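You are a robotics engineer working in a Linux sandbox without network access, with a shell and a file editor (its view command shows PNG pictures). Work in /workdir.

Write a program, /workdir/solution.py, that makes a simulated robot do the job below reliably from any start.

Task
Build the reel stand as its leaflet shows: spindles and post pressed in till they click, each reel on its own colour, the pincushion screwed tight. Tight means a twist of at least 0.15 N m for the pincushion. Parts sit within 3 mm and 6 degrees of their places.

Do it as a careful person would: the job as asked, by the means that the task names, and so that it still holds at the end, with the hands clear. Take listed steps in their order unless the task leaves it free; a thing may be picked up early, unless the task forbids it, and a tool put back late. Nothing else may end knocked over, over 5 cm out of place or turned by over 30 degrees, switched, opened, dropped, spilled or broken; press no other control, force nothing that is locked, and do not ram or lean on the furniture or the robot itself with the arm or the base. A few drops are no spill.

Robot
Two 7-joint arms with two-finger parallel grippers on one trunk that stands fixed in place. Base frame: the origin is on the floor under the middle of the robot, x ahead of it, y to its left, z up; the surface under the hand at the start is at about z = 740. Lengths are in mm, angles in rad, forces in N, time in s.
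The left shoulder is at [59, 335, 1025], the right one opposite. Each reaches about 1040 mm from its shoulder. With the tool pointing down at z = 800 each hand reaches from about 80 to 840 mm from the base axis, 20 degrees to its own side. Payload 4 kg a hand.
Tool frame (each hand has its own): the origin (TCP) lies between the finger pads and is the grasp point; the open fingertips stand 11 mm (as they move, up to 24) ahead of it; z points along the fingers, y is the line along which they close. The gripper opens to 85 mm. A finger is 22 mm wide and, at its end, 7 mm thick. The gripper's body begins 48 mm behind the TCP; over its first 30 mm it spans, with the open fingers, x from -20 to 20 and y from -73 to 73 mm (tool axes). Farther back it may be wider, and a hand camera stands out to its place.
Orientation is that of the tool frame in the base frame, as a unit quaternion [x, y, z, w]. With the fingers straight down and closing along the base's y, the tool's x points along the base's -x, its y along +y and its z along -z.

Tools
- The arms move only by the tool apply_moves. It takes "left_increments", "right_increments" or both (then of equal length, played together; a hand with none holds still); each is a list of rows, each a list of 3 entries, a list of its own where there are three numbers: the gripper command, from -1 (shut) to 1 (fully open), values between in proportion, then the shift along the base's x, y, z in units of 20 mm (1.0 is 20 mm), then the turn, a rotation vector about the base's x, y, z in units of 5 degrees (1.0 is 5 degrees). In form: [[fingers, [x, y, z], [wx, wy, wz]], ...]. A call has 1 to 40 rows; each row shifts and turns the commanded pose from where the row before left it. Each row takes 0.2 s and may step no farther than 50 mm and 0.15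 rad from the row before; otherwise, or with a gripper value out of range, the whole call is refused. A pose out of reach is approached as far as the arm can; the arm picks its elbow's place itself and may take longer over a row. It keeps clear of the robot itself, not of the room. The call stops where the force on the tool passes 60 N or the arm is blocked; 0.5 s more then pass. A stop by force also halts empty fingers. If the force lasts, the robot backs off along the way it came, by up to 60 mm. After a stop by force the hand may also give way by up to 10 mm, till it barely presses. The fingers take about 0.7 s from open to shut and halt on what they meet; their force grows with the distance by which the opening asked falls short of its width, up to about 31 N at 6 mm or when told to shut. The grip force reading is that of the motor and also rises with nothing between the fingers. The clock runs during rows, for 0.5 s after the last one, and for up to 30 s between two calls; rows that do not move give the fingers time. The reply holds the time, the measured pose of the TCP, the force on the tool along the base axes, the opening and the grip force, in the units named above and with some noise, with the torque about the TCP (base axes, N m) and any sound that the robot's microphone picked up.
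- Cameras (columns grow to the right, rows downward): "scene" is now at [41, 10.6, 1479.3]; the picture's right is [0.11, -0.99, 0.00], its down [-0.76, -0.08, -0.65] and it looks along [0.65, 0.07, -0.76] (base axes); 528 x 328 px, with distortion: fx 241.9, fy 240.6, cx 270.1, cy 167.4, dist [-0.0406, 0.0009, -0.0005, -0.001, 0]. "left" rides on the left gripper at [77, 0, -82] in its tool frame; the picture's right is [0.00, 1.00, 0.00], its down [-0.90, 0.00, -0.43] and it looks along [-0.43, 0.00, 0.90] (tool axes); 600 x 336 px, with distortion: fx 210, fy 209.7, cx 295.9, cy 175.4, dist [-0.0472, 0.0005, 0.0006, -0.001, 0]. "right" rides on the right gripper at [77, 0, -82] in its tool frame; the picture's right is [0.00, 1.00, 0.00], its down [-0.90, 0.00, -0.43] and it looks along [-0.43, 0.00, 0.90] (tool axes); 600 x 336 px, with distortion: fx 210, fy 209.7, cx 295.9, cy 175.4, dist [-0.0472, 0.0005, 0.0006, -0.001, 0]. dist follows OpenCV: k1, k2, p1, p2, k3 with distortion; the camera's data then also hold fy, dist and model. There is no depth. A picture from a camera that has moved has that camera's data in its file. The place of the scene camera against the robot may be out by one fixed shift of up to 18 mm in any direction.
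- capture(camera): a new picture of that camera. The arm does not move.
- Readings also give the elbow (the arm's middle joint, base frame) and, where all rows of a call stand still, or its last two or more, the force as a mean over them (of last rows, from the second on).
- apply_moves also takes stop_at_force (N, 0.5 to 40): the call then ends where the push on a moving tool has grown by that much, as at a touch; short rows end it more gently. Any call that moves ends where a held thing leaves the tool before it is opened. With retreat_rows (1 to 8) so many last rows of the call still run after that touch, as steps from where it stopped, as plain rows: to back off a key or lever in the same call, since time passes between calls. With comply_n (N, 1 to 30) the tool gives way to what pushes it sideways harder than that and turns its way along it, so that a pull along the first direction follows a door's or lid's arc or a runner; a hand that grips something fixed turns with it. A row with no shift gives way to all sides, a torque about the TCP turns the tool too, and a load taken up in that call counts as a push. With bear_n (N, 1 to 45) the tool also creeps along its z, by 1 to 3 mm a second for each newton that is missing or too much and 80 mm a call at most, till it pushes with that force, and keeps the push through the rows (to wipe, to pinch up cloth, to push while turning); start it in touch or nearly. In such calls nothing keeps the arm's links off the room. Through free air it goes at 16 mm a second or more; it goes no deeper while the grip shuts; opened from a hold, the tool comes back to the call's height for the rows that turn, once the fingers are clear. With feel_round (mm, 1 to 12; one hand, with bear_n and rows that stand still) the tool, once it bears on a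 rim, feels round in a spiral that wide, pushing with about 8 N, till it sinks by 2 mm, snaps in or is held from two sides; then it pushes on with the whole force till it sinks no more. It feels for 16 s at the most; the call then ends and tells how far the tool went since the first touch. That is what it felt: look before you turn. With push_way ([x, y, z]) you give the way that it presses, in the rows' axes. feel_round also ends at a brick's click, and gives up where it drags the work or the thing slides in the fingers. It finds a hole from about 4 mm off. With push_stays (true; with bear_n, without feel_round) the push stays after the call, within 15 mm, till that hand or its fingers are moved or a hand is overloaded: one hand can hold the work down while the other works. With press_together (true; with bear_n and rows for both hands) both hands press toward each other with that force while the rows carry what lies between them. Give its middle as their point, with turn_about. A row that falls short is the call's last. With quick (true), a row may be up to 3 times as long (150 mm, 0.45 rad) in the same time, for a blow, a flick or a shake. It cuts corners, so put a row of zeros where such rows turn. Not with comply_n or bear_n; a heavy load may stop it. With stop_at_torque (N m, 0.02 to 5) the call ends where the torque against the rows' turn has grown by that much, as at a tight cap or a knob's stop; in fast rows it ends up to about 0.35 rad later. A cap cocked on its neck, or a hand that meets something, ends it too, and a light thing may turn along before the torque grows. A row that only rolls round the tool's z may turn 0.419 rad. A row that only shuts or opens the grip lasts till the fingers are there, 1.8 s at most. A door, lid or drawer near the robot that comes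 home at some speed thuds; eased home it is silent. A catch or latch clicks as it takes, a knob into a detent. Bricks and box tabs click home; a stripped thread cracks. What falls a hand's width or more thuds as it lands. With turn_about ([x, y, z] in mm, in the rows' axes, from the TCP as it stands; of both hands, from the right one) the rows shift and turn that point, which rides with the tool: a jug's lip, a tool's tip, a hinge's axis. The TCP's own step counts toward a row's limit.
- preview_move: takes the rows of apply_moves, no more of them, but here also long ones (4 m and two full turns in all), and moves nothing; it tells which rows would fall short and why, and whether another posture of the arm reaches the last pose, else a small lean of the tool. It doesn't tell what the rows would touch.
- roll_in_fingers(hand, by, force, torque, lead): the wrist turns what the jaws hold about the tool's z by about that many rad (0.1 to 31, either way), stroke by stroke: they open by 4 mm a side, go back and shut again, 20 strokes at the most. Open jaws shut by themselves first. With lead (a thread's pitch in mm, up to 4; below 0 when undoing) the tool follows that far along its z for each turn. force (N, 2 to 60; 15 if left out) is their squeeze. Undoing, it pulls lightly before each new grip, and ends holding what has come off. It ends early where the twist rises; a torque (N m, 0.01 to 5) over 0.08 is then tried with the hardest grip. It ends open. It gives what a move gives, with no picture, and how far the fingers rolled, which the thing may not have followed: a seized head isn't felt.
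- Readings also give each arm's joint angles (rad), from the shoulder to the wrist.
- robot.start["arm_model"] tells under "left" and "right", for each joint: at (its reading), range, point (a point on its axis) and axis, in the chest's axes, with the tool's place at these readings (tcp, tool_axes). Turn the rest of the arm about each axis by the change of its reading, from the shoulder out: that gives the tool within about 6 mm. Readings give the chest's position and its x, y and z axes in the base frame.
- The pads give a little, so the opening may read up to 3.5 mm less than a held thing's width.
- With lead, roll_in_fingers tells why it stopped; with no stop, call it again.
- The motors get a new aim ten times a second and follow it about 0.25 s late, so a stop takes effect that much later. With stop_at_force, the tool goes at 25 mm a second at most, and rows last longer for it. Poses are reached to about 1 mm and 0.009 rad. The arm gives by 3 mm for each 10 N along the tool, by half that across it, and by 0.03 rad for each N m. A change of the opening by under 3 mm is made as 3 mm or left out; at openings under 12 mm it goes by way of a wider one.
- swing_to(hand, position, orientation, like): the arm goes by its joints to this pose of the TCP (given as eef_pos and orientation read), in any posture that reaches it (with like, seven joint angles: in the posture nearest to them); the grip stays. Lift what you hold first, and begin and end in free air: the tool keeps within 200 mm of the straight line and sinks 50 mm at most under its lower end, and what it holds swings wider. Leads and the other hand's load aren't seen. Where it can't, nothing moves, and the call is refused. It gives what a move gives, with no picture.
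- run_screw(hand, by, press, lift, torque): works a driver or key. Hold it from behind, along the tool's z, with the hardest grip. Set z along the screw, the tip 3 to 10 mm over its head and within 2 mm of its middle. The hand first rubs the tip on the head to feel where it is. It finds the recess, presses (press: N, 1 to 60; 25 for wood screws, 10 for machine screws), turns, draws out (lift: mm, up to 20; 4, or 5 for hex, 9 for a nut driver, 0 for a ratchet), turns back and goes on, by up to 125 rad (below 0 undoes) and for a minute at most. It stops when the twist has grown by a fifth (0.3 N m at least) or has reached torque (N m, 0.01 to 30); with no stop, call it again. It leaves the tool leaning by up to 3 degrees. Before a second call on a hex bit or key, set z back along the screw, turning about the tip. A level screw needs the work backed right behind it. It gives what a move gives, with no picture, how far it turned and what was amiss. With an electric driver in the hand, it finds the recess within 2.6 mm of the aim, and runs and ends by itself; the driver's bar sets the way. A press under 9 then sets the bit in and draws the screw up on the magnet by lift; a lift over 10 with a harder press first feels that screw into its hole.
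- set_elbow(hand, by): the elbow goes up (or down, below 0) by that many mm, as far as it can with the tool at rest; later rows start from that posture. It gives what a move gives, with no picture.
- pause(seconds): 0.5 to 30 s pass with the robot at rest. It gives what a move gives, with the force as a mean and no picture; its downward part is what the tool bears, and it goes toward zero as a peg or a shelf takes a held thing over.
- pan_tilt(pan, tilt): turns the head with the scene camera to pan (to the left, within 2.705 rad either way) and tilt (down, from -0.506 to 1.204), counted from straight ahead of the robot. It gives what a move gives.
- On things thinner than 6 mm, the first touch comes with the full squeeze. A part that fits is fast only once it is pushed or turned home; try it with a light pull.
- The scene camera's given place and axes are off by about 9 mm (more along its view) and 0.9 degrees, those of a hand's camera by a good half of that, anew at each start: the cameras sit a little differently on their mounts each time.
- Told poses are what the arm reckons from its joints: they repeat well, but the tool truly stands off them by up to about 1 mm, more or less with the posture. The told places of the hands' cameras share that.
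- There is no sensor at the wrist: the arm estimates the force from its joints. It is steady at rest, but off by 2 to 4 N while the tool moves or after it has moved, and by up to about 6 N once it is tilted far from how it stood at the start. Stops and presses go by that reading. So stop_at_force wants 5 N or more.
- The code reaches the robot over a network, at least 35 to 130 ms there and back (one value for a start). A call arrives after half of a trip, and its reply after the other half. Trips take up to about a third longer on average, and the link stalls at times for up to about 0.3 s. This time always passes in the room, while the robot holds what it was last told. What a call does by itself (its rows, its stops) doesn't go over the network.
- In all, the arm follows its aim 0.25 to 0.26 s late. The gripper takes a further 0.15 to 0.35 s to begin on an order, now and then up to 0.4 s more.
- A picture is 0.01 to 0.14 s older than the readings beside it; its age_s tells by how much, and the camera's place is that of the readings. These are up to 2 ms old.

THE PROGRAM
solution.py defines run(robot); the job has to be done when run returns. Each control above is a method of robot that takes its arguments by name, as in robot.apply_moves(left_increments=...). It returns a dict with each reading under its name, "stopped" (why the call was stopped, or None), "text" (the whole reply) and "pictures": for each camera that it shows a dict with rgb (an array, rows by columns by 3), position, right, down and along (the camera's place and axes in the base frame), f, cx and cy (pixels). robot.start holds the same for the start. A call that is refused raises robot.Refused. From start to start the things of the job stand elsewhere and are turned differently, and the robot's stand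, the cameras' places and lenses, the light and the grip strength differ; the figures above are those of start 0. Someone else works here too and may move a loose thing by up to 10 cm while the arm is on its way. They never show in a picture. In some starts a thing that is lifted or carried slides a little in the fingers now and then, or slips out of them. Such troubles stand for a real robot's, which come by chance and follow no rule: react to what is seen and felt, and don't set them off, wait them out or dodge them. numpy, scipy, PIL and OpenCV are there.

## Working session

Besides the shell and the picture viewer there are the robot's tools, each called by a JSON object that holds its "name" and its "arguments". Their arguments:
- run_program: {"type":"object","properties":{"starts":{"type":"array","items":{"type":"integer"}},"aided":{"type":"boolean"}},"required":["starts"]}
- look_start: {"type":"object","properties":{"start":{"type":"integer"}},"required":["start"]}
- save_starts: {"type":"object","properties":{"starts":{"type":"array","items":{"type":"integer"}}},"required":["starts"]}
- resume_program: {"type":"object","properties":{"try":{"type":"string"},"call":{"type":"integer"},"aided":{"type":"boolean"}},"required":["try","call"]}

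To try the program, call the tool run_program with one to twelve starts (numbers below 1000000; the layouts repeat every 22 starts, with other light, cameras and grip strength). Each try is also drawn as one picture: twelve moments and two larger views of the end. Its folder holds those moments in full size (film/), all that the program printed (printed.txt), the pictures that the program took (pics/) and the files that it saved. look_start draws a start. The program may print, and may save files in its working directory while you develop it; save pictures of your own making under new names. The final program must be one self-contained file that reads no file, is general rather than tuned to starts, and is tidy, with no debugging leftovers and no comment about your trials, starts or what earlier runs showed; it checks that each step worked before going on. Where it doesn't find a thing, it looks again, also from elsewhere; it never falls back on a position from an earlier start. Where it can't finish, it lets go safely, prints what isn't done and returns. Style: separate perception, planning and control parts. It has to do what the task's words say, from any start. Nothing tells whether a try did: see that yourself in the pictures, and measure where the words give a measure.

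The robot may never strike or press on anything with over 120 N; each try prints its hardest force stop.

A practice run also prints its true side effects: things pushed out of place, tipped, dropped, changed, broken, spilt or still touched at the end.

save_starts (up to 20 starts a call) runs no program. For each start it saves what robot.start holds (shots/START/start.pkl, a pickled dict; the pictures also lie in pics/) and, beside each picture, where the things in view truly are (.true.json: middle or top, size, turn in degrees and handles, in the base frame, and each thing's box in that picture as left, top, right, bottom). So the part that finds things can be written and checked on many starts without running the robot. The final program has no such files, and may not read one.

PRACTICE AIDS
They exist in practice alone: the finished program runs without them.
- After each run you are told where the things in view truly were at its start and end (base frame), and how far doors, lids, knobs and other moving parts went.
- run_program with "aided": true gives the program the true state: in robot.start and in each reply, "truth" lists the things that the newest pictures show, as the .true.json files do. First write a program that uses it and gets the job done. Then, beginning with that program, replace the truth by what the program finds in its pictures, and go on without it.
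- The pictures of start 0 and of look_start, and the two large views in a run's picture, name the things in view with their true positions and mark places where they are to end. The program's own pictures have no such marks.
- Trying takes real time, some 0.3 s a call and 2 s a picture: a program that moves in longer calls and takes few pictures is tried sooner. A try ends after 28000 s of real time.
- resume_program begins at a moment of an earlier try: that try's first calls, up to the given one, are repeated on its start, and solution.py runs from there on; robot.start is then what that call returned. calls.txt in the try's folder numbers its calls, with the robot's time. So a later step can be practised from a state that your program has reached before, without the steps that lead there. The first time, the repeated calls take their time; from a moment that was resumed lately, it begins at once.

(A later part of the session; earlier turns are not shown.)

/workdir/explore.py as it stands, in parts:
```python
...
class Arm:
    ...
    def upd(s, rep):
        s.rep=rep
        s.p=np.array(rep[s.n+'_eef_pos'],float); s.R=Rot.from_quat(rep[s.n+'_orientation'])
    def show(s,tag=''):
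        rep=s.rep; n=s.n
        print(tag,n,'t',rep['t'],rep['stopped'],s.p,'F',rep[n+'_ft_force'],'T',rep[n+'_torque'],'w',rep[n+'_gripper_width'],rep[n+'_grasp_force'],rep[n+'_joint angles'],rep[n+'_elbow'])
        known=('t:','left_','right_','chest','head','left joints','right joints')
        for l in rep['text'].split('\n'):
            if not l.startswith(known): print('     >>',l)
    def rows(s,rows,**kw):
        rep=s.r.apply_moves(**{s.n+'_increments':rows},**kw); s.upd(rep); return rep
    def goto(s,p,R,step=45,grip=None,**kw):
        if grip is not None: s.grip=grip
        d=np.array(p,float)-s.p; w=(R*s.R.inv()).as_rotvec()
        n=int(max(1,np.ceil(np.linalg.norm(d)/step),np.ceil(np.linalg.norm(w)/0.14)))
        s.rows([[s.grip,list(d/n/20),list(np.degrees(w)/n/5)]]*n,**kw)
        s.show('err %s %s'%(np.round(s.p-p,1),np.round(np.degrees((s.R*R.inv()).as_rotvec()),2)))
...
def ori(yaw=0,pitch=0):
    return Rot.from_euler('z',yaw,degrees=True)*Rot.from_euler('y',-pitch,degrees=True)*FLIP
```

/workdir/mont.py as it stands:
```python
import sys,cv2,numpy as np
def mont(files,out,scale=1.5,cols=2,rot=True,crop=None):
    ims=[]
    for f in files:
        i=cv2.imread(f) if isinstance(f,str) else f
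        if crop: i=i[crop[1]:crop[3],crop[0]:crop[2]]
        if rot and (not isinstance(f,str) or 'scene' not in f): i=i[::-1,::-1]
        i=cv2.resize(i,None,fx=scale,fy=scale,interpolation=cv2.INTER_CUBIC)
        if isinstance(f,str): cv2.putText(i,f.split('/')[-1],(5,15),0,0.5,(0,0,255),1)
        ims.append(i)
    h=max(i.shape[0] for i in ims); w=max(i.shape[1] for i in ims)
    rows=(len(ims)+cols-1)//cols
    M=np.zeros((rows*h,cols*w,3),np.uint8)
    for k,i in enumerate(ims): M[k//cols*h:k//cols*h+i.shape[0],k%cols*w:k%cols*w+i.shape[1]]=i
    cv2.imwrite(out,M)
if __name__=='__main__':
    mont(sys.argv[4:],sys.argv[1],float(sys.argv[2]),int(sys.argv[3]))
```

View /workdir/v/a.png

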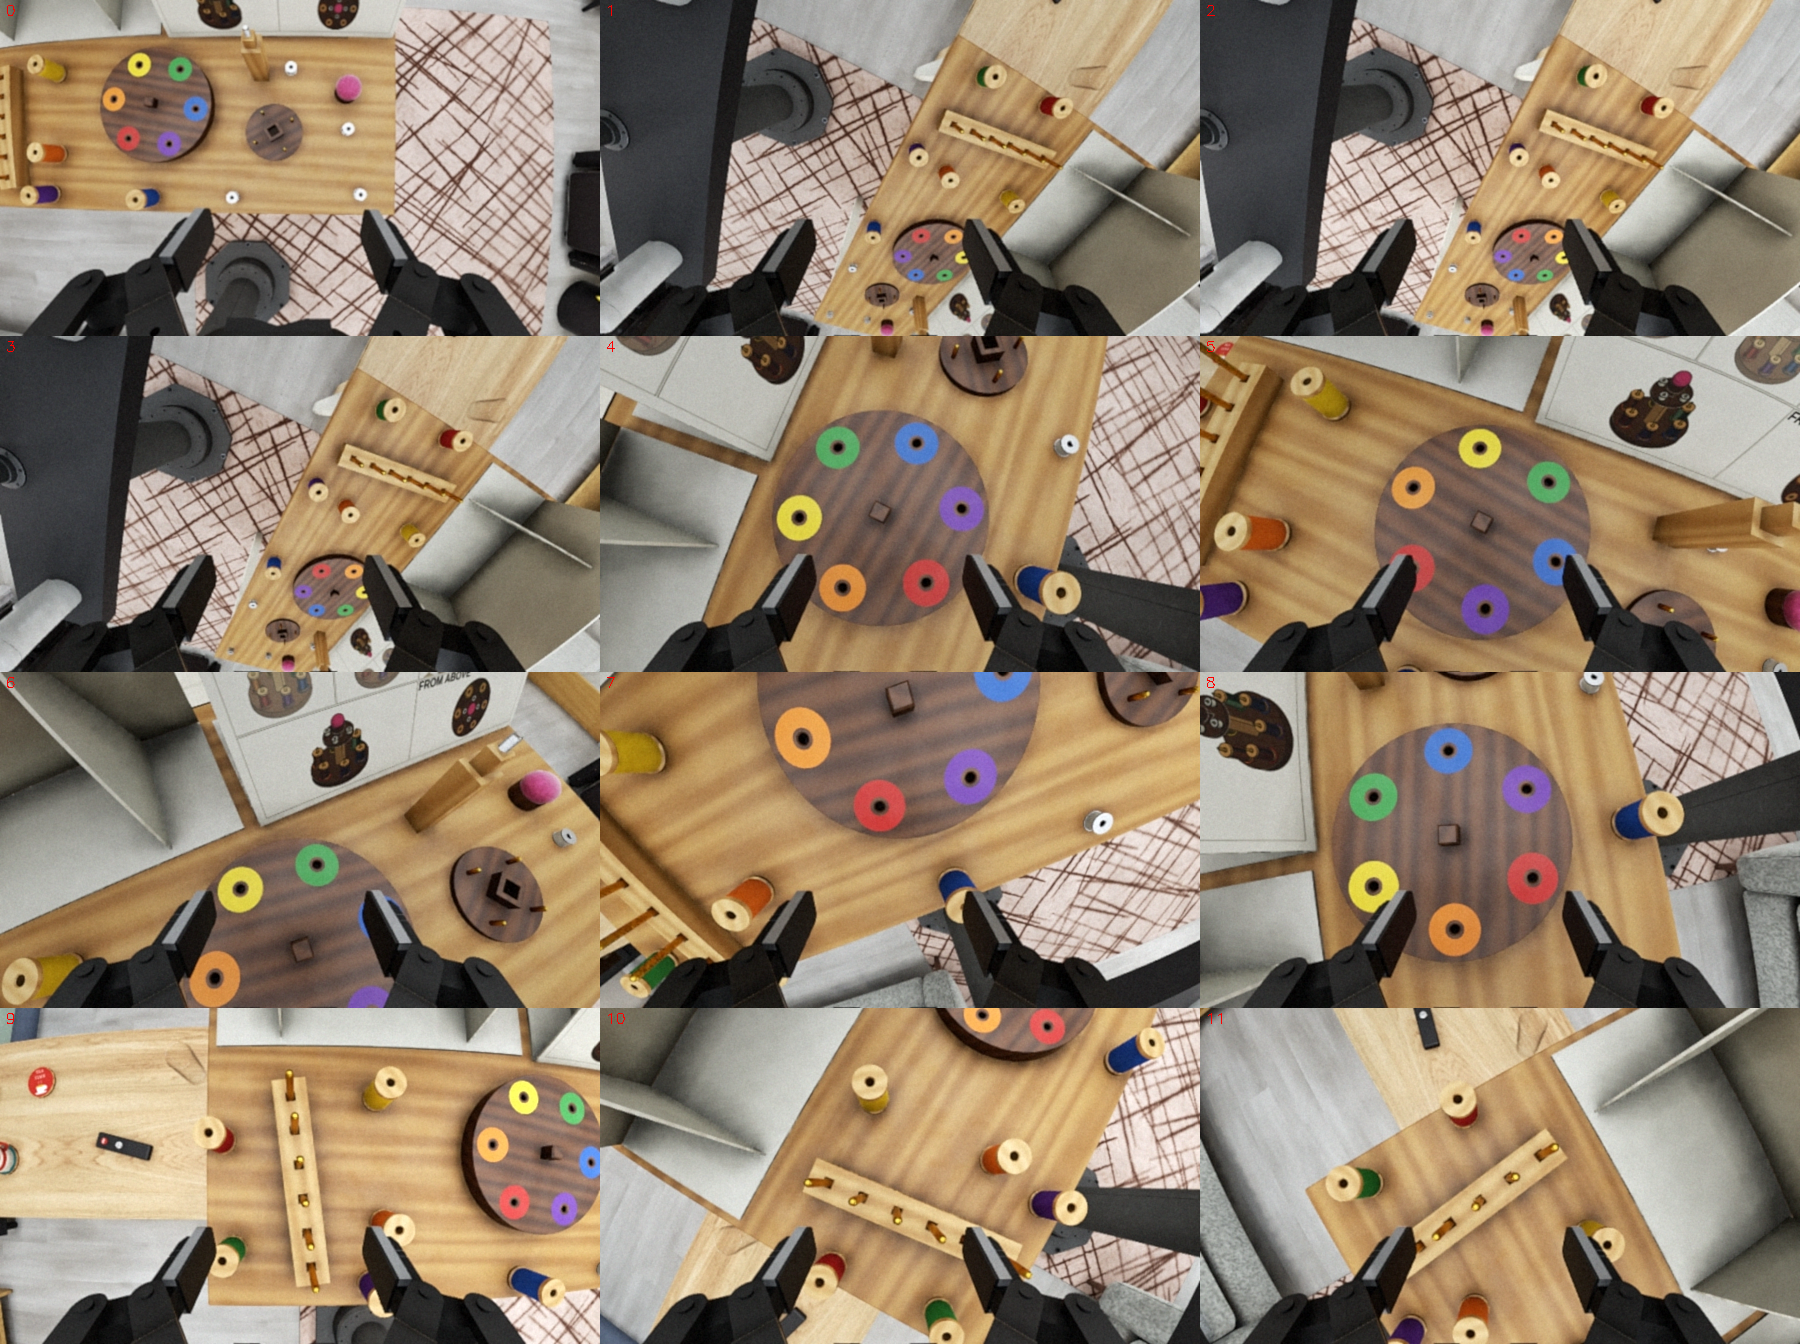

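View /workdir/v/b.png

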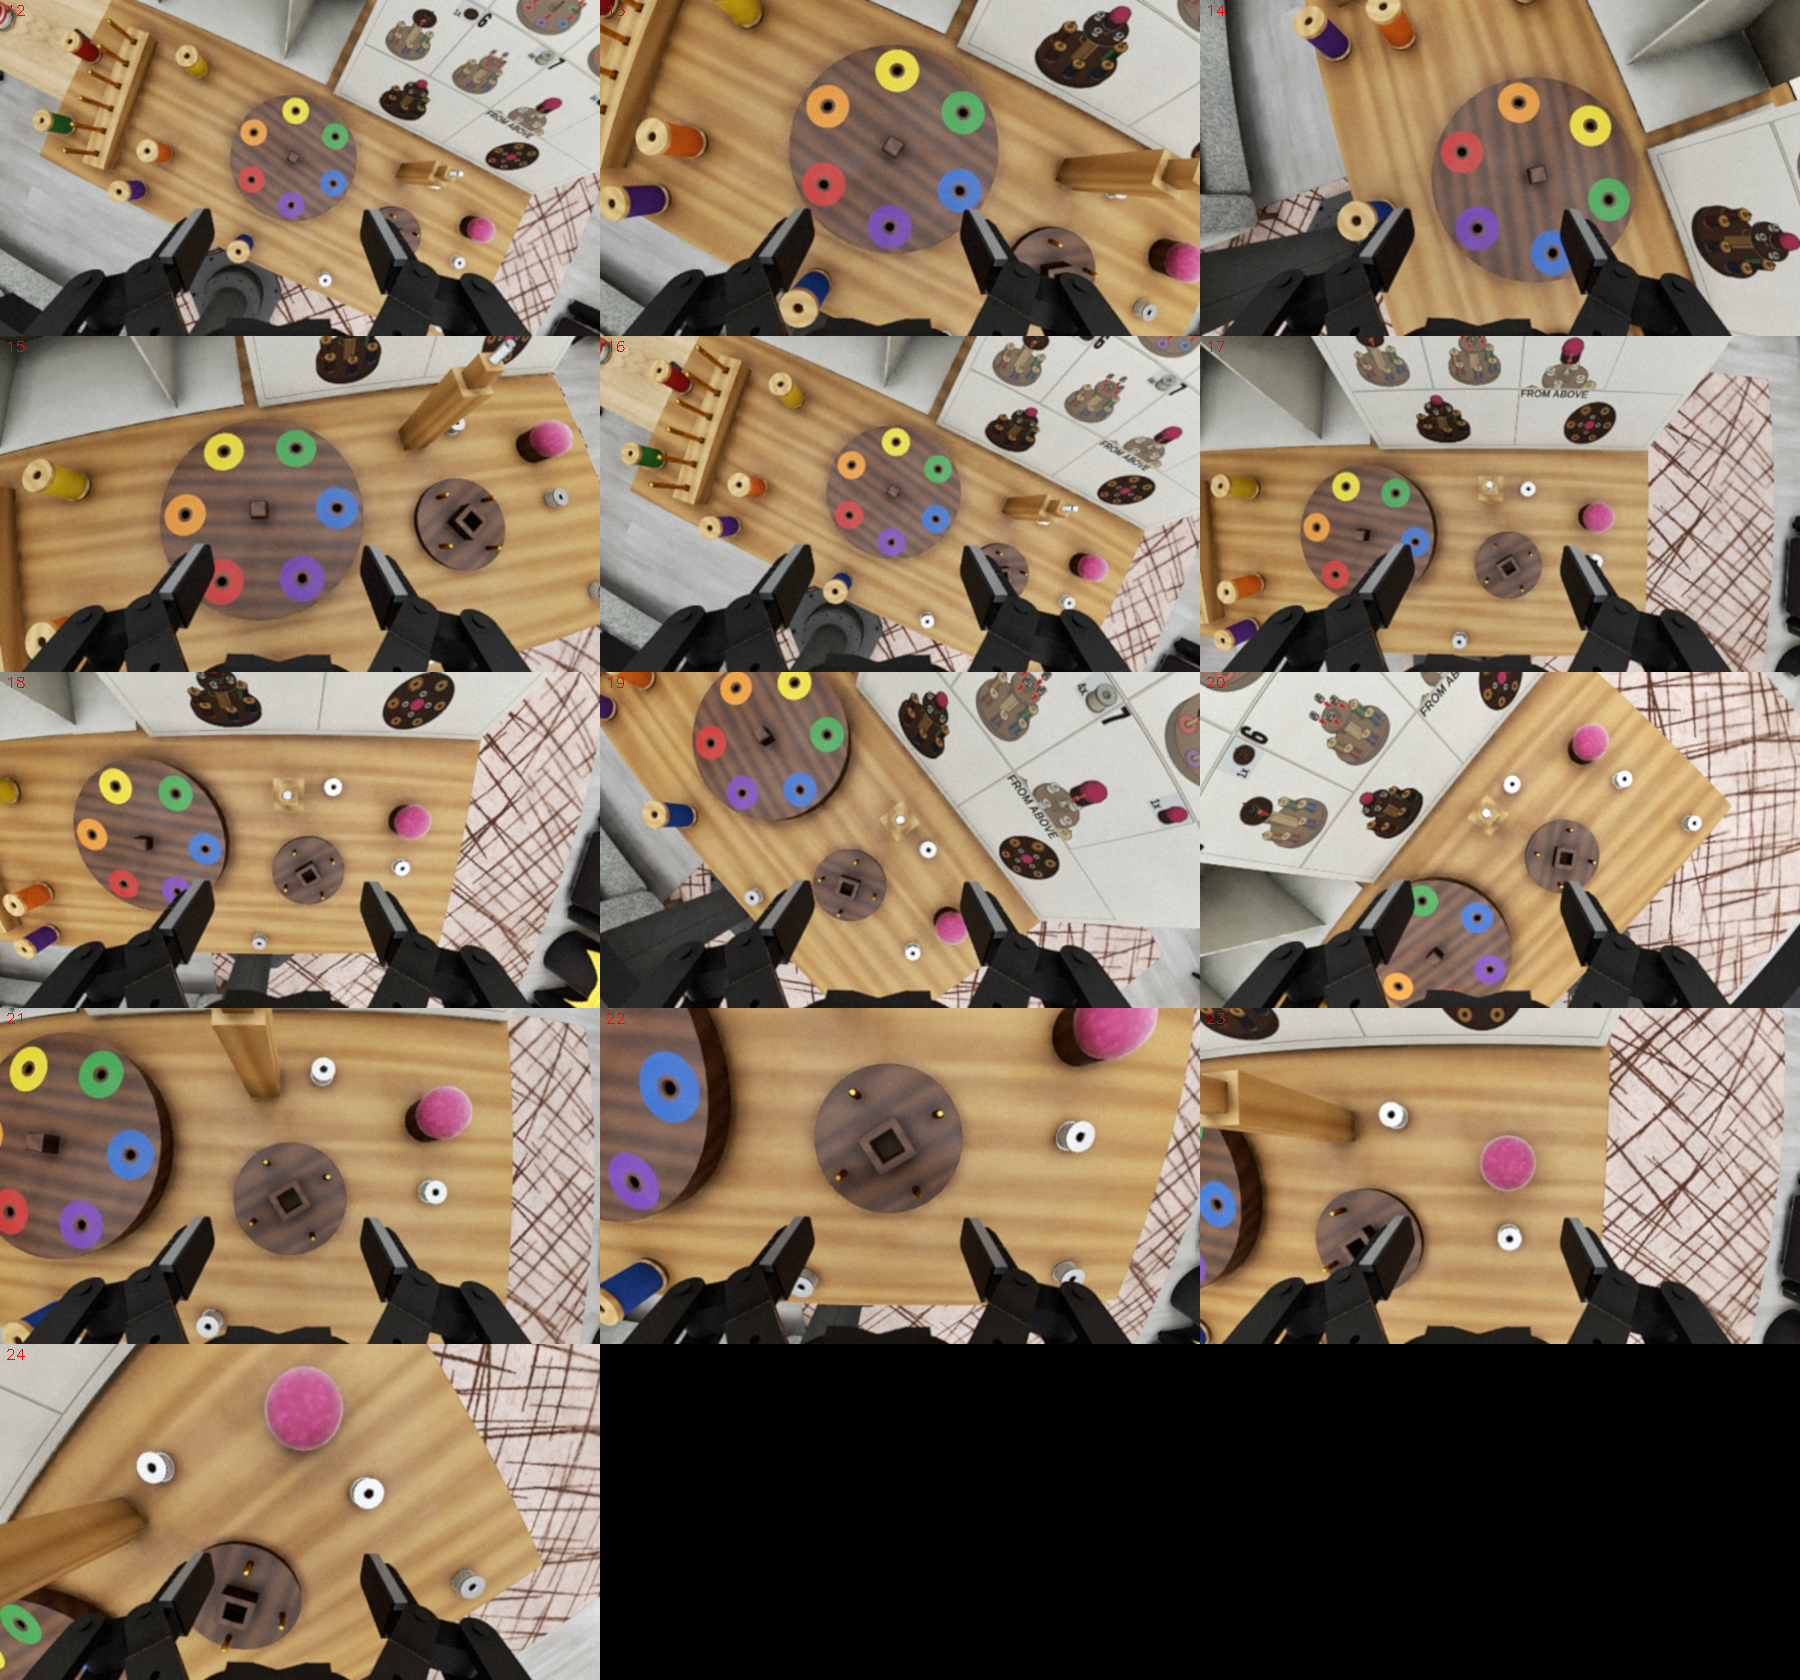

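```bash
cd /workdir; cat > vis.py <<'EOF'
import numpy as np, cv2
from scipy.spatial.transform import Rotation as Rot
from scipy.optimize import least_squares
from scipy import ndimage as ndi
class View:
    def __init__(s,pic,cal=np.zeros(6)):
        s.pic=pic; s.rgb=pic['rgb'].astype(np.float32)
        A=np.array([pic['right'],pic['down'],pic['along']],float).T
        u,_,vt=np.linalg.svd(A); s.R0=u@vt; s.p0=np.array(pic['position'],float)
        s.f=np.array([pic['f'],pic['fy']]); s.c=np.array([pic['cx'],pic['cy']]); s.d=np.array(pic['dist'])
        s.set(cal)
    def set(s,cal):
        s.p=s.p0+s.R0@cal[:3]; s.R=s.R0@Rot.from_rotvec(cal[3:6]).as_matrix()
    def proj(s,P):
        q=(np.asarray(P,float)-s.p)@s.R; z=np.maximum(q[...,2],1)
        x=q[...,0]/z; y=q[...,1]/z; r2=np.minimum(x*x+y*y,5); k1,k2,p1,p2,k3=s.d
        g=1+r2*(k1+r2*(k2+r2*k3))
        return np.stack([x*g+2*p1*x*y+p2*(r2+2*x*x),y*g+p1*(r2+2*y*y)+2*p2*x*y],-1)*s.f+s.c
    def ray(s,px):
        px=np.asarray(px,float); K=np.array([[s.f[0],0,s.c[0]],[0,s.f[1],s.c[1]],[0,0,1]])
        n=cv2.undistortPointsIter(px.reshape(-1,1,2),K,s.d,None,None,(3,30,1e-9)).reshape(px.shape)
        d=np.concatenate([n,np.ones(n.shape[:-1]+(1,))],-1)@s.R.T
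        return d/np.linalg.norm(d,axis=-1,keepdims=True)
    def on(s,px,z):
        d=s.ray(px); return s.p+d*((z-s.p[2])/d[...,2])[...,None]
    def at(s,px):
        px=np.asarray(px,float)
        return np.stack([ndi.map_coordinates(s.rgb[...,k],[px[...,1],px[...,0]],order=1,cval=np.nan) for k in range(3)],-1)
    def top(s,c,half,res):
        g=np.arange(-half,half+1e-6,res)
        P=np.stack(np.broadcast_arrays(c[0]-g[:,None],c[1]-g[None,:],c[2]),-1)
        px=s.proj(P).astype(np.float32)
        return cv2.remap(s.rgb,px[...,0],px[...,1],cv2.INTER_CUBIC)
EOF
cat > cal1.py <<'EOF'
import pickle
from vis import *
S=pickle.load(open('runs/005_start0/shots3.pkl','rb'))
def ring_pts(v,c,r):
    a=np.linspace(0,2*np.pi,48,endpoint=False); u=np.stack([np.cos(a),np.sin(a),0*a],-1)
    out=None
    for span in (9,4,3):
        t=np.linspace(-span,span,41)
        P=c+u[:,None]*(r+t)[None,:,None]; px=v.proj(P); col=v.at(px)
        if np.isnan(col).any(): return None
        cin=np.median(v.at(v.proj(c+u*r*0.65)),0); cout=np.median(col[:,-1],0)
        w=(cin-cout)/np.sum((cin-cout)**2); m=(col-cout)@w
        g=-np.gradient(ndi.gaussian_filter1d(m,2,axis=1),axis=1); k=g.argmax(1)
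        g2=np.clip(g-0.3*g.max(1,keepdims=True),0,None)*(abs(np.arange(41)[None]-k[:,None])<10)
        rr=r+(g2*t).sum(1)/(g2.sum(1)+1e-9)
        Q=c+u*rr[:,None]
        f=least_squares(lambda x:np.hypot(*(Q[:,:2]-x[:2]).T)-x[2],[c[0],c[1],r],loss='cauchy',f_scale=0.3)
        c=np.array([*f.x[:2],c[2]]); r=f.x[2]; res=f.fun
    if (abs(res)>0.7).mean()>0.1: return None
    return c,r,res.std()
ang=np.radians(-97+60*np.arange(6))
obs=[]
for i,s in enumerate(S):
    v=View(s)
    for k in range(6):
        c=np.array([714+75*np.cos(ang[k]),2+75*np.sin(ang[k]),762])
        o=ring_pts(v,c,20)
        if o and 17<o[1]<23: obs.append((i,k,v.proj(o[0]),o[1],o[2]))
print(len(obs))
for cam in ['left','right']:
    O=[o for o in obs if S[o[0]]['cam']==cam]; V={o[0]:View(S[o[0]]) for o in O}
    def res(x):
        for v in V.values(): v.set(x[:6])
        return np.concatenate([V[i].proj([x[6]+x[10]*np.cos(x[9]+k*np.pi/3),x[7]+x[10]*np.sin(x[9]+k*np.pi/3),x[8]])-px for i,k,px,_,_ in O])
    f=least_squares(res,[0,0,0,0,0,0,714,2,762,ang[0],75],loss='soft_l1',f_scale=0.3)
    C=np.linalg.inv(f.jac.T@f.jac)*f.fun.var()
    print(cam,np.round(f.x[:3],2),np.round(np.degrees(f.x[3:6]),2),np.round(f.x[6:9],2),np.degrees(f.x[9]),f.x[10],'rms',f.fun.std()); print('  sd',np.round(np.sqrt(np.diag(C)),3))
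    r=res(f.x).reshape(-1,2)
    for i in V:
        m=[j for j,o in enumerate(O) if o[0]==i]
        c=[V[i].on(O[j][2],f.x[8])[:2]-[f.x[6]+f.x[10]*np.cos(f.x[9]+O[j][1]*np.pi/3),f.x[7]+f.x[10]*np.sin(f.x[9]+O[j][1]*np.pi/3)] for j in m]
        print('  ',i,len(m),np.round(r[m].mean(0),2),np.round(r[m].std(0),2),'mm',np.round(np.mean(c,0),2),'r',np.round(np.mean([O[j][3] for j in m]),2),np.round(np.mean([O[j][4] for j in m]),2))
    np.save(f'cal0_{cam}.npy',f.x[:6])
EOF
python3 cal1.py
```

```text
74
left [ 3.54 -1.12 -0.67] [0.47 0.31 0.37] [715.39   2.36 758.72] -97.40956079999789 78.99085239487604 rms 0.24479483277011627
  sd [0.393 0.72  0.462 0.004 0.002 0.001 0.096 0.113 0.943 0.001 0.252]
   4 6 [ 0.02 -0.13] [0.13 0.14] mm [-0.02  0.14] r 21.44 0.12
   5 4 [-0.17 -0.16] [0.12 0.25] mm [-0.08 -0.2 ] r 21.51 0.11
   6 2 [0.71 0.16] [0.18 0.02] mm [0.45 0.56] r 21.55 0.11
   7 3 [0.12 0.02] [0.12 0.14] mm [0.05 0.07] r 21.52 0.1
   8 5 [-0.08  0.13] [0.11 0.13] mm [-0.09 -0.1 ] r 21.34 0.11
   9 2 [-0.16  0.04] [0.32 0.01] mm [ 0.05 -0.21] r 21.16 0.33
right [ 4.92  2.63 -3.79] [-0.09 -0.03 -0.6 ] [712.76   4.   762.85] -97.07642560775844 78.18444786001152 rms 0.2982108463580617
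  sd [0.269 0.303 0.733 0.001 0.001 0.001 0.166 0.167 0.684 0.001 0.091]
   0 5 [0.09 0.09] [0.09 0.05] mm [0.17 0.17] r 21.74 0.31
   12 5 [0.01 0.56] [0.04 0.04] mm [0.84 0.42] r 21.68 0.32
   13 6 [ 0.01 -0.24] [0.14 0.17] mm [-0.23 -0.1 ] r 21.35 0.14
   14 5 [-0.18 -0.04] [0.15 0.12] mm [ 0.17 -0.09] r 21.51 0.12
   15 5 [ 0.22 -0.03] [0.1  0.13] mm [0.01 0.23] r 21.52 0.13
   16 5 [ 0.17 -0.01] [0.03 0.06] mm [-0.12  0.23] r 21.64 0.24
   17 4 [-0.07 -0.08] [0.13 0.04] mm [-0.12 -0.11] r 21.63 0.24
   18 5 [-0.32 -0.16] [0.16 0.08] mm [-0.22 -0.4 ] r 21.39 0.2
   19 4 [ 0.42 -0.02] [0.08 0.06] mm [-0.46  0.35] r 21.53 0.22
   20 3 [-0.11 -0.12] [0.17 0.2 ] mm [-0.24  0.07] r 21.63 0.31
   21 4 [-0.62  0.19] [0.33 0.08] mm [ 0.15 -0.63] r 21.34 0.1
   22 1 [0.78 1.13] [0. 0.] mm [0.71 0.4 ] r 21.06 0.06
```

```bash
cd /workdir; cat >> explore.py <<'EOF'
shots=[]
def cap(A,tag=''):
    c=A.n
    r=A.r.capture(camera=c); p=r['pictures'][c]; p['cam']=c; p['tag']=tag
    p['tcp']=A.p.copy(); p['quat']=A.R.as_quat(); p['width']=A.rep[c+'_gripper_width']; shots.append(p)
    pickle.dump(shots,open('shots.pkl','wb'))
    return p
def swing(A,p,R,like=(0,0.5,0,1.8,0,0.45,0)):
    A.upd(A.r.swing_to(hand=A.n,position=list(map(float,p)),orientation=list(R.as_quat()),like=list(like))); A.show('swing')
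def grip(A,w):
    A.grip=max(-1,w/42.5-1); A.rows([[A.grip,[0,0,0],[0,0,0]]]); A.show('grip')
def step(A,d,n=1,hold=0,**kw):
    p=A.p.copy(); R=A.R
    A.rows([[A.grip,list(np.array(d)/20/n),[0,0,0]]]*n+[[A.grip,[0,0,0],[0,0,0]]]*hold,**kw); A.show('step %s got %s %s'%(np.round(d,1),np.round(A.p-p,1),np.round(np.degrees((A.R*R.inv()).as_rotvec()),2)))
np.set_printoptions(suppress=True)
EOF
cat explore.py > solution.py; cat >> solution.py <<'EOF'
def run(robot):
    L=Arm(robot,'left'); R=Arm(robot,'right')
    swing(L,[560,300,1000],ori(0,25)); swing(R,[480,-400,1020],ori(0,25))
    L.goto([578,307,860],ori(-20,25))
    for d in [[0,0,0]]*3+[[0.3,0,0]]*3+[[0,0.3,0]]*3+[[-1,0,0]]*2+[[0,-1,0]]*2+[[0,0,-5]]*3+[[0,0,15]]: step(L,d)
    step(L,[0,0,0],hold=4)
    grip(L,30); cap(L,'pre')
    L.goto([578,307,813],ori(-20,25),step=15); cap(L,'at')
    grip(L,0); cap(L,'closed')
    step(L,[0,0,50],3); cap(L,'lifted')
    a=np.radians(-97+60*4); h=np.array([714.3+78*np.cos(a),2.3+78*np.sin(a)])
    L.goto([*h,880],ori(-20,25)); cap(L,'over')
    L.goto([*h,834],ori(-20,25)); cap(L,'near')
    L.goto([*h,834],ori(-20,25))
    for k in range(16):
        step(L,[0,0,-2],hold=2)
        if L.rep['left_ft_force'][2]>40: break
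    cap(L,'in')
    grip(L,30); step(L,[0,0,50],3); cap(L,'after')
EOF
cat > show.py <<'EOF'
import pickle,cv2,sys
from mont import mont
S=pickle.load(open(sys.argv[1],'rb'))
idx=eval(sys.argv[2]) if len(sys.argv)>2 and sys.argv[2] else range(len(S))
scale=float(sys.argv[3]) if len(sys.argv)>3 else 1
crop=eval(sys.argv[4]) if len(sys.argv)>4 else (0,0,600,336)
ims=[]
for k in idx:
    i=S[k]['rgb'][crop[1]:crop[3],crop[0]:crop[2],::-1].copy(); i=cv2.resize(i,None,fx=scale,fy=scale,interpolation=cv2.INTER_CUBIC)
    cv2.putText(i,f"{k} {S[k].get('tag','')}",(5,15),0,0.5,(0,0,255),1); ims.append(i)
mont(ims,'v/a.png',1.0,max(1,min(len(ims),1800//ims[0].shape[1])),rot=False)
EOF
```

```text
(no output)
```

{"name": "run_program", "arguments": {"starts": [0]}}

```text
start 0: the program ran to its end; ended at 64 s after 54 calls; force stops 0; side effects: none; picture: runs/006_start0/film.png
truly, at the start (base frame, mm): reel stand base middle [714.0, 2.0, 758.0], turned -97.0 degrees; red cotton reel middle [730.0, 418.0, 763.0], turned 61.0 degrees; orange cotton reel middle [625.0, 213.0, 763.0], turned -164.0 degrees; yellow cotton reel middle [786.0, 221.0, 763.0], turned 83.0 degrees; green cotton reel middle [592.0, 404.0, 763.0], turned 150.0 degrees; blue cotton reel middle [544.0, 16.0, 763.0], turned -12.0 degrees; purple cotton reel middle [546.0, 228.0, 763.0], turned 125.0 degrees; bobbin disc middle [666.0, -214.0, 752.0], turned 122.0 degrees; bobbin middle [673.0, -348.0, 746.0], turned -139.0 degrees; bobbin middle [546.0, -139.0, 746.0], turned 64.0 degrees; bobbin middle [784.0, -243.0, 746.0], turned -34.0 degrees; bobbin middle [554.0, -372.0, 746.0], turned -103.0 degrees; spindle middle [578.0, 307.0, 783.0], turned -83.0 degrees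; spindle middle [618.0, 312.0, 783.0], turned -83.0 degrees; spindle middle [658.0, 316.0, 783.0], turned -83.0 degrees; spindle middle [698.0, 321.0, 783.0], turned -83.0 degrees
truly, at the end (base frame, mm): reel stand base middle [714.0, 2.0, 758.0], turned -97.0 degrees; red cotton reel middle [730.0, 418.0, 763.0], turned 61.0 degrees; orange cotton reel middle [625.0, 213.0, 763.0], turned -164.0 degrees; yellow cotton reel middle [786.0, 221.0, 763.0], turned 83.0 degrees; green cotton reel middle [592.0, 404.0, 763.0], turned 150.0 degrees; blue cotton reel middle [544.0, 16.0, 763.0], turned -12.0 degrees; purple cotton reel middle [546.0, 228.0, 763.0], turned 125.0 degrees; bobbin disc middle [666.0, -214.0, 752.0], turned 122.0 degrees; bobbin middle [673.0, -348.0, 746.0], turned -139.0 degrees; bobbin middle [546.0, -139.0, 746.0], turned 64.0 degrees; bobbin middle [784.0, -243.0, 746.0], turned -34.0 degrees; bobbin middle [554.0, -372.0, 746.0], turned -103.0 degrees; spindle middle [652.0, 49.0, 786.0], turned -84.0 degrees; spindle middle [618.0, 311.0, 783.0], turned -83.0 degrees; spindle middle [658.0, 316.0, 783.0], turned -83.0 degrees; spindle middle [697.0, 321.0, 783.0], turned -83.0 degrees
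 [ 0.  -0.1 -2.4] [0. 0. 0.] left t 50.7 None [652.2  49.7 819.7] F [1.5, -1.3, -0.6] T [0.27, 0.24, 0.16] w 8.0 30.8 [0.429, 0.798, -0.054, 1.541, 0.218, 0.382, -0.293] [335.9, 209.9, 1319.1]
step [ 0  0 -2] got [ 0.1  0.1 -0.8] [0. 0. 0.] left t 51.9 None [652.3  49.8 818.9] F [1.5, -0.9, -1.6] T [0.2, 0.18, 0.15] w 8.0 30.8 [0.429, 0.799, -0.052, 1.541, 0.218, 0.38, -0.293] [335.9, 209.9, 1318.2]
step [ 0  0 -2] got [ 0.   0.  -2.5] [0. 0. 0.] left t 53.0 None [652.3  49.8 816.4] F [1.0, -1.4, -1.1] T [0.27, 0.17, 0.17] w 8.0 30.8 [0.429, 0.803, -0.052, 1.543, 0.218, 0.375, -0.295] [337.1, 209.1, 1317.0]
step [ 0  0 -2] got [ 0.2  0.  -0.5] [ 0.09 -0.13  0.03] left t 54.2 None [652.5  49.8 815.9] F [0.4, -0.9, 2.3] T [0.29, 0.2, 0.16] w 8.0 30.8 [0.431, 0.805, -0.051, 1.543, 0.218, 0.374, -0.295] [337.1, 209.1, 1317.0]
step [ 0  0 -2] got [-0.1 -0.2  0. ] [0. 0. 0.] left t 55.4 None [652.4  49.6 815.9] F [-1.2, -0.3, 5.8] T [0.34, 0.27, 0.17] w 8.0 31.1 [0.431, 0.805, -0.051, 1.543, 0.218, 0.375, -0.295] [337.9, 208.8, 1316.9]
step [ 0  0 -2] got [0.1 0.  0. ] [0. 0. 0.] left t 56.5 None [652.5  49.6 815.9] F [-2.2, 0.4, 8.6] T [0.37, 0.35, 0.16] w 8.0 30.8 [0.431, 0.805, -0.051, 1.541, 0.218, 0.375, -0.295] [338.1, 207.9, 1316.9]
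step [ 0  0 -2] got [0. 0. 0.] [0. 0. 0.] left t 57.7 None [652.5  49.6 815.9] F [-2.8, 0.7, 10.0] T [0.38, 0.37, 0.17] w 8.0 30.8 [0.431, 0.805, -0.051, 1.541, 0.218, 0.375, -0.295] [338.1, 207.9, 1316.9]
step [ 0  0 -2] got [ 0.2  0.  -0.1] [0. 0. 0.] left t 58.9 None [652.7  49.6 815.8] F [-3.6, 1.1, 12.5] T [0.39, 0.39, 0.16] w 8.0 30.7 [0.431, 0.806, -0.051, 1.541, 0.218, 0.374, -0.295] [337.8, 208.0, 1315.9]
step [ 0  0 -2] got [-0.3  0.3 -0.9] [-0.06 -0.35 -0.01] left t 60.1 None [652.4  49.9 814.9] F [-3.9, 1.0, 13.5] T [0.45, 0.29, 0.23] w 8.0 30.9 [0.435, 0.805, -0.044, 1.552, 0.22, 0.358, -0.3] [336.9, 206.9, 1317.0]
     >> heard: snap
step [ 0  0 -2] got [0. 0. 0.] [ 0.02  0.11 -0.  ] left t 61.2 None [652.4  49.9 814.9] F [-5.7, 1.4, 16.3] T [0.48, 0.36, 0.22] w 8.0 30.2 [0.433, 0.805, -0.045, 1.55, 0.22, 0.36, -0.298] [337.0, 207.8, 1317.2]
grip left t 62.9 None [653.   50.  814.8] F [1.6, -1.5, -0.3] T [0.26, 0.33, 0.08] w 30.4 0.1 [0.435, 0.805, -0.045, 1.55, 0.22, 0.36, -0.297] [337.0, 207.2, 1317.1]
step [ 0  0 50] got [-1.2  0.2 37.5] [0. 0. 0.] left t 64.1 None [651.8  50.2 852.3] F [-0.2, -1.2, -1.3] T [0.23, 0.03, 0.0] w 30.4 0.0 [0.424, 0.744, -0.065, 1.529, 0.209, 0.443, -0.283] [322.1, 218.0, 1335.0]
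```

```bash
cd /workdir; cut -c1-170 runs/006_start0/printed.txt | head -38; python3 show.py runs/006_start0/shots.pkl "" 1.5 "(150,60,450,336)"
```

```text
swing left t 9.6 None [ 560.  300. 1000.] F [0.6, -1.9, -0.4] T [0.29, 0.17, 0.12] w 85.0 0.1 [-0.108, 0.244, -0.229, 1.841, 0.162, 0.635, -0.208] [158.9, 346.1, 1432.9]
swing right t 16.6 None [ 480.3 -400.  1019.8] F [0.8, 1.4, 0.4] T [-0.03, 0.36, -0.16] w 85.0 0.1 [-0.386, 0.049, -0.15, 2.0, -0.148, 0.672, 0.335] [76.1, -341.9, 1445.1
err [-0.3 -0.1  0. ] [-0.08 -0.09  0.04] left t 17.9 None [577.7 306.9 860. ] F [0.3, -0.8, -1.3] T [0.29, 0.05, 0.09] w 85.0 0.0 [-0.34, 0.553, -0.393, 1.976, 0.164, 0.2
step [0 0 0] got [0.  0.2 0.7] [-0.02 -0.11  0.  ] left t 18.7 None [577.7 307.1 860.7] F [0.8, -1.5, -1.0] T [0.35, 0.12, 0.11] w 85.0 0.0 [-0.34, 0.55, -0.391, 1.977, 0
step [0 0 0] got [0. 0. 0.] [-0.02  0.    0.11] left t 19.4 None [577.7 307.1 860.7] F [1.0, -1.5, -1.1] T [0.35, 0.14, 0.1] w 85.0 0.2 [-0.34, 0.55, -0.391, 1.977, 0.164
step [0 0 0] got [ 0.   0.  -0.1] [0. 0. 0.] left t 20.3 None [577.7 307.1 860.6] F [0.9, -1.6, -0.9] T [0.36, 0.14, 0.11] w 85.0 0.2 [-0.34, 0.55, -0.391, 1.977, 0.164, 
step [0.3 0.  0. ] got [ 0.6 -0.1 -0.8] [ 0.02 -0.   -0.11] left t 21.2 None [578.3 307.  859.8] F [0.4, -0.9, -0.6] T [0.26, 0.13, 0.09] w 85.0 0.1 [-0.339, 0.553, -0.39
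step [0.3 0.  0. ] got [-0.1  0.2  0.4] [-0.02  0.    0.11] left t 22.0 None [578.2 307.2 860.2] F [0.3, -0.6, -0.7] T [0.23, 0.08, 0.07] w 85.0 0.1 [-0.339, 0.552, -0.39
step [0.3 0.  0. ] got [1.  0.3 0. ] [-0.02 -0.11  0.  ] left t 22.8 None [579.2 307.5 860.2] F [-0.7, -0.2, -0.6] T [0.16, -0.03, 0.07] w 85.0 0.0 [-0.339, 0.553, -0.391
step [0.  0.3 0. ] got [-0.2 -0.1 -0.2] [ 0.02  0.11 -0.  ] left t 23.6 None [579.  307.4 860. ] F [-0.6, -0.3, -0.9] T [0.19, -0.02, 0.08] w 85.0 0.1 [-0.339, 0.553, -0.
step [0.  0.3 0. ] got [0.1 0.1 0.1] [0. 0. 0.] left t 24.3 None [579.1 307.5 860.1] F [-0.6, -0.4, -0.9] T [0.19, -0.02, 0.08] w 85.0 0.1 [-0.339, 0.553, -0.391, 1.972, 
step [0.  0.3 0. ] got [0.  0.6 0.2] [0. 0. 0.] left t 25.1 None [579.1 308.1 860.3] F [0.4, -1.4, -0.4] T [0.38, 0.12, 0.09] w 85.0 0.0 [-0.344, 0.553, -0.393, 1.972, 0.
step [-1  0  0] got [-1.2  0.  -0.2] [0. 0. 0.] left t 25.9 None [577.9 308.1 860.1] F [0.9, -0.5, -0.1] T [0.28, 0.23, 0.03] w 85.0 0.1 [-0.342, 0.552, -0.393, 1.976, 0.
step [-1  0  0] got [-1.  0.  0.] [0. 0. 0.] left t 26.6 None [576.9 308.1 860.1] F [1.0, -0.9, -0.9] T [0.33, 0.21, 0.03] w 85.0 0.2 [-0.344, 0.55, -0.393, 1.979, 0.164,
step [ 0 -1  0] got [ 0.  -1.2  0.1] [0. 0. 0.] left t 27.4 None [576.9 306.9 860.2] F [0.5, -1.0, -1.2] T [0.31, 0.16, 0.05] w 85.0 0.0 [-0.339, 0.55, -0.391, 1.979, 0.1
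step [ 0 -1  0] got [ 0.2 -1.2 -0.1] [0. 0. 0.] left t 28.2 None [577.1 305.7 860.1] F [0.5, -1.0, -0.8] T [0.28, 0.22, 0.03] w 85.0 0.1 [-0.335, 0.55, -0.389, 1.979, 0.1
step [ 0  0 -5] got [-0.5  0.1 -5.3] [0. 0. 0.] left t 29.0 None [576.6 305.8 854.8] F [0.9, -1.1, -0.1] T [0.36, 0.28, 0.09] w 85.0 0.1 [-0.33, 0.559, -0.382, 1.986, 0.1
step [ 0  0 -5] got [ 0.4  0.4 -4.6] [ 0.02 -0.   -0.11] left t 29.7 None [577.  306.2 850.2] F [1.0, -1.2, -0.2] T [0.3, 0.28, 0.13] w 85.0 0.0 [-0.325, 0.569, -0.375, 1
step [ 0  0 -5] got [-0.1  0.2 -5.5] [0. 0. 0.] left t 30.6 None [576.9 306.4 844.7] F [0.4, -1.0, -0.7] T [0.29, 0.17, 0.12] w 85.0 0.0 [-0.319, 0.579, -0.367, 1.995, 0.
step [ 0  0 15] got [-0.6 -0.3 15.5] [-0.02  0.    0.11] left t 31.4 None [576.3 306.1 860.2] F [0.6, -0.4, -0.9] T [0.23, 0.11, -0.1] w 85.0 0.1 [-0.335, 0.548, -0.389, 
step [0 0 0] got [ 0.1  0.1 -0.4] [0. 0. 0.] left t 32.9 None [576.4 306.2 859.8] F [0.5, -0.6, -0.9] T [0.26, 0.11, -0.09] w 85.0 0.0 [-0.337, 0.55, -0.389, 1.983, 0.164
grip left t 34.5 None [576.9 306.3 860.3] F [0.6, -0.7, -1.3] T [0.28, 0.05, -0.04] w 30.1 0.0 [-0.337, 0.55, -0.389, 1.981, 0.164, 0.236, 0.236] [263.0, 407.0, 1384.9]
err [ 0.  -0.2 -0.8] [-0.15  0.28  0.14] left t 36.0 None [578.  306.8 812.2] F [1.4, -0.2, 0.1] T [0.16, 0.23, 0.04] w 30.1 0.1 [-0.288, 0.651, -0.325, 2.005, 0.187, 0.1
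grip left t 37.4 None [577.9 306.9 812.4] F [0.9, -0.7, 0.0] T [0.29, 0.15, 0.08] w 8.0 31.0 [-0.286, 0.649, -0.323, 2.005, 0.187, 0.113, 0.23] [300.8, 406.9, 1361.0]
step [ 0  0 50] got [-0.2 -0.4 51. ] [0. 0. 0.] left t 38.6 None [577.7 306.5 863.4] F [0.4, -0.8, -1.2] T [0.29, 0.05, -0.06] w 8.0 30.7 [-0.344, 0.548, -0.398, 1.965, 0
err [-0.   0.5 -0.8] [ 0.28 -0.16  0.01] left t 40.5 None [652.   49.7 879.2] F [0.1, -1.1, -1.2] T [0.14, 0.16, 0.07] w 8.0 30.6 [0.421, 0.705, -0.075, 1.501, 0.209, 0.5
err [ 0.4 -0.5  0.3] [-0.07 -0.21 -0.06] left t 41.6 None [652.4  48.7 834.3] F [0.4, -0.3, -1.0] T [0.11, 0.2, 0.0] w 8.0 30.4 [0.433, 0.773, -0.052, 1.539, 0.22, 0.401,
err [0.3 0.9 0.2] [-0.08  0.39 -0.09] left t 42.4 None [652.3  50.1 834.2] F [-0.4, -0.3, -2.1] T [0.06, 0.01, 0.01] w 8.0 30.4 [0.422, 0.775, -0.063, 1.532, 0.215, 0.415
step [ 0  0 -2] got [ 0.   0.1 -2.4] [0. 0. 0.] left t 43.6 None [652.3  50.2 831.8] F [0.5, -0.2, -1.1] T [0.08, 0.15, 0.04] w 8.0 30.9 [0.424, 0.778, -0.061, 1.534, 0.2
step [ 0  0 -2] got [-0.2 -0.2 -1.9] [0. 0. 0.] left t 44.8 None [652.1  50.  829.9] F [0.7, -1.1, -1.1] T [0.16, 0.19, 0.1] w 8.0 31.0 [0.424, 0.782, -0.061, 1.536, 0.21
step [ 0  0 -2] got [-0.4 -0.1 -2.3] [0. 0. 0.] left t 46.0 None [651.7  49.9 827.6] F [-0.4, -1.0, -0.1] T [0.23, 0.09, 0.1] w 8.0 30.7 [0.426, 0.784, -0.058, 1.539, 0.2
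step [ 0  0 -2] got [ 0.2 -0.2 -0.9] [0. 0. 0.] left t 47.1 None [651.9  49.7 826.7] F [0.1, -0.9, -0.6] T [0.18, 0.06, 0.07] w 8.0 31.5 [0.428, 0.785, -0.058, 1.538, 0.2
step [ 0  0 -2] got [ 0.4  0.1 -2.4] [ 0.09 -0.13  0.03] left t 48.3 None [652.3  49.8 824.3] F [1.2, -0.6, 0.0] T [0.23, 0.16, 0.07] w 8.0 30.9 [0.428, 0.791, -0.056, 1.
step [ 0  0 -2] got [-0.1  0.  -2.2] [-0.09  0.13 -0.03] left t 49.5 None [652.2  49.8 822.1] F [0.4, -1.3, -0.9] T [0.27, 0.07, 0.13] w 8.0 31.3 [0.428, 0.794, -0.054, 1
step [ 0  0 -2] got [ 0.  -0.1 -2.4] [0. 0. 0.] left t 50.7 None [652.2  49.7 819.7] F [1.5, -1.3, -0.6] T [0.27, 0.24, 0.16] w 8.0 30.8 [0.429, 0.798, -0.054, 1.541, 0.2
step [ 0  0 -2] got [ 0.1  0.1 -0.8] [0. 0. 0.] left t 51.9 None [652.3  49.8 818.9] F [1.5, -0.9, -1.6] T [0.2, 0.18, 0.15] w 8.0 30.8 [0.429, 0.799, -0.052, 1.541, 0.21
step [ 0  0 -2] got [ 0.   0.  -2.5] [0. 0. 0.] left t 53.0 None [652.3  49.8 816.4] F [1.0, -1.4, -1.1] T [0.27, 0.17, 0.17] w 8.0 30.8 [0.429, 0.803, -0.052, 1.543, 0.2
step [ 0  0 -2] got [ 0.2  0.  -0.5] [ 0.09 -0.13  0.03] left t 54.2 None [652.5  49.8 815.9] F [0.4, -0.9, 2.3] T [0.29, 0.2, 0.16] w 8.0 30.8 [0.431, 0.805, -0.051, 1.5
```

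View /workdir/v/a.png

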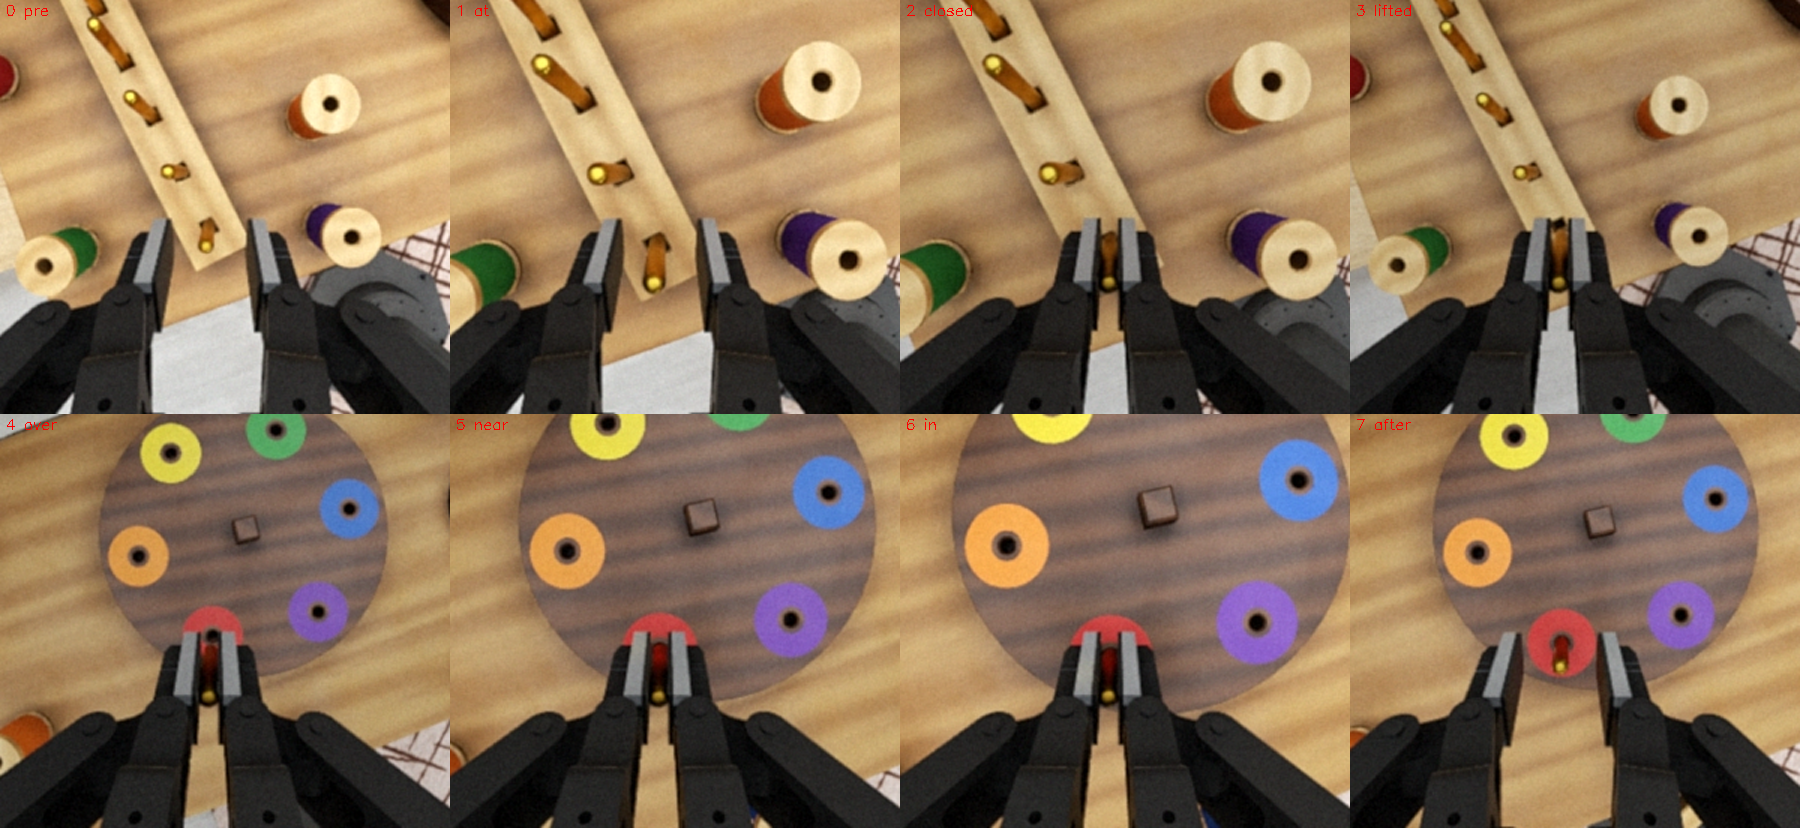

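```bash
cd /workdir; python3 show.py runs/005_start0/shots3.pkl "[17,18,19,20]" 4 "(230,90,340,190)"; cp v/a.png v/b.png; python3 - <<'EOF'
import pickle,cv2
from vis import *
from mont import mont
S=pickle.load(open('runs/005_start0/shots3.pkl','rb')); cal=np.load('cal0_right.npy')
V=[View(s,cal) for s in S]
def blob(v,px,r=9):
    x,y=map(int,px); w=v.rgb[y-r:y+r+1,x-r:x+r+1]; m=w.min(2); m=np.clip(m-(m.max()+np.median(m))/2,0,None)
    c=ndi.center_of_mass(m); return np.array([x-r+c[1],y-r+c[0]])
def tri(obs):
    f=least_squares(lambda P:np.concatenate([V[i].proj(P)-px for i,px in obs]),[770,-190,880]); return f.x,f.fun
print(tri([(i,blob(V[i],p)) for i,p in [(17,(289,149)),(18,(287,123)),(19,(300,148)),(20,(287,141)),(12,(456,174)),(16,(470,173))]]))
# side views of the post in a vertical plane through it
ims=[]
def side(v,c,half=40,z0=730,z1=910,res=0.25):
    d=np.array(c)-v.p[:2]; d/=np.linalg.norm(d); r=np.array([d[1],-d[0]])
    g=np.arange(-half,half,res); z=np.arange(z1,z0,-res)
    P=np.stack(np.broadcast_arrays(c[0]+r[0]*g[None],c[1]+r[1]*g[None],z[:,None]),-1)
    px=v.proj(P).astype(np.float32); im=cv2.remap(v.rgb,px[...,0],px[...,1],cv2.INTER_CUBIC).clip(0,255).astype(np.uint8)[:,:,::-1].copy()
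    for zz in range(z0,z1,10): cv2.putText(im,str(zz),(0,int((z1-zz)/res)+4),0,0.35,(255,0,0),1); cv2.line(im,(25,int((z1-zz)/res)),(35,int((z1-zz)/res)),(255,0,0))
    return im
S2=pickle.load(open('runs/003_start0/shots1.pkl','rb')); V2=[View(s,cal) for s in S2]
P=tri([(i,blob(V[i],p)) for i,p in [(17,(289,149)),(18,(287,123)),(19,(300,148)),(20,(287,141))]])[0]
mont([side(v,P[:2]) for v in [V2[0],V2[7],V[15],V[16],V2[4]]],'v/a.png',1,5,rot=False)
EOF
```

```text
(array([ 775.78771878, -187.13226173,  864.67125392]), array([ 0.23527231,  0.31988561,  0.16001053, -0.48551666,  0.39945839,
       -0.04661336, -0.3987358 ,  0.77096048, -0.42313654,  0.68252231,
        0.49009632,  0.04310117]))
```

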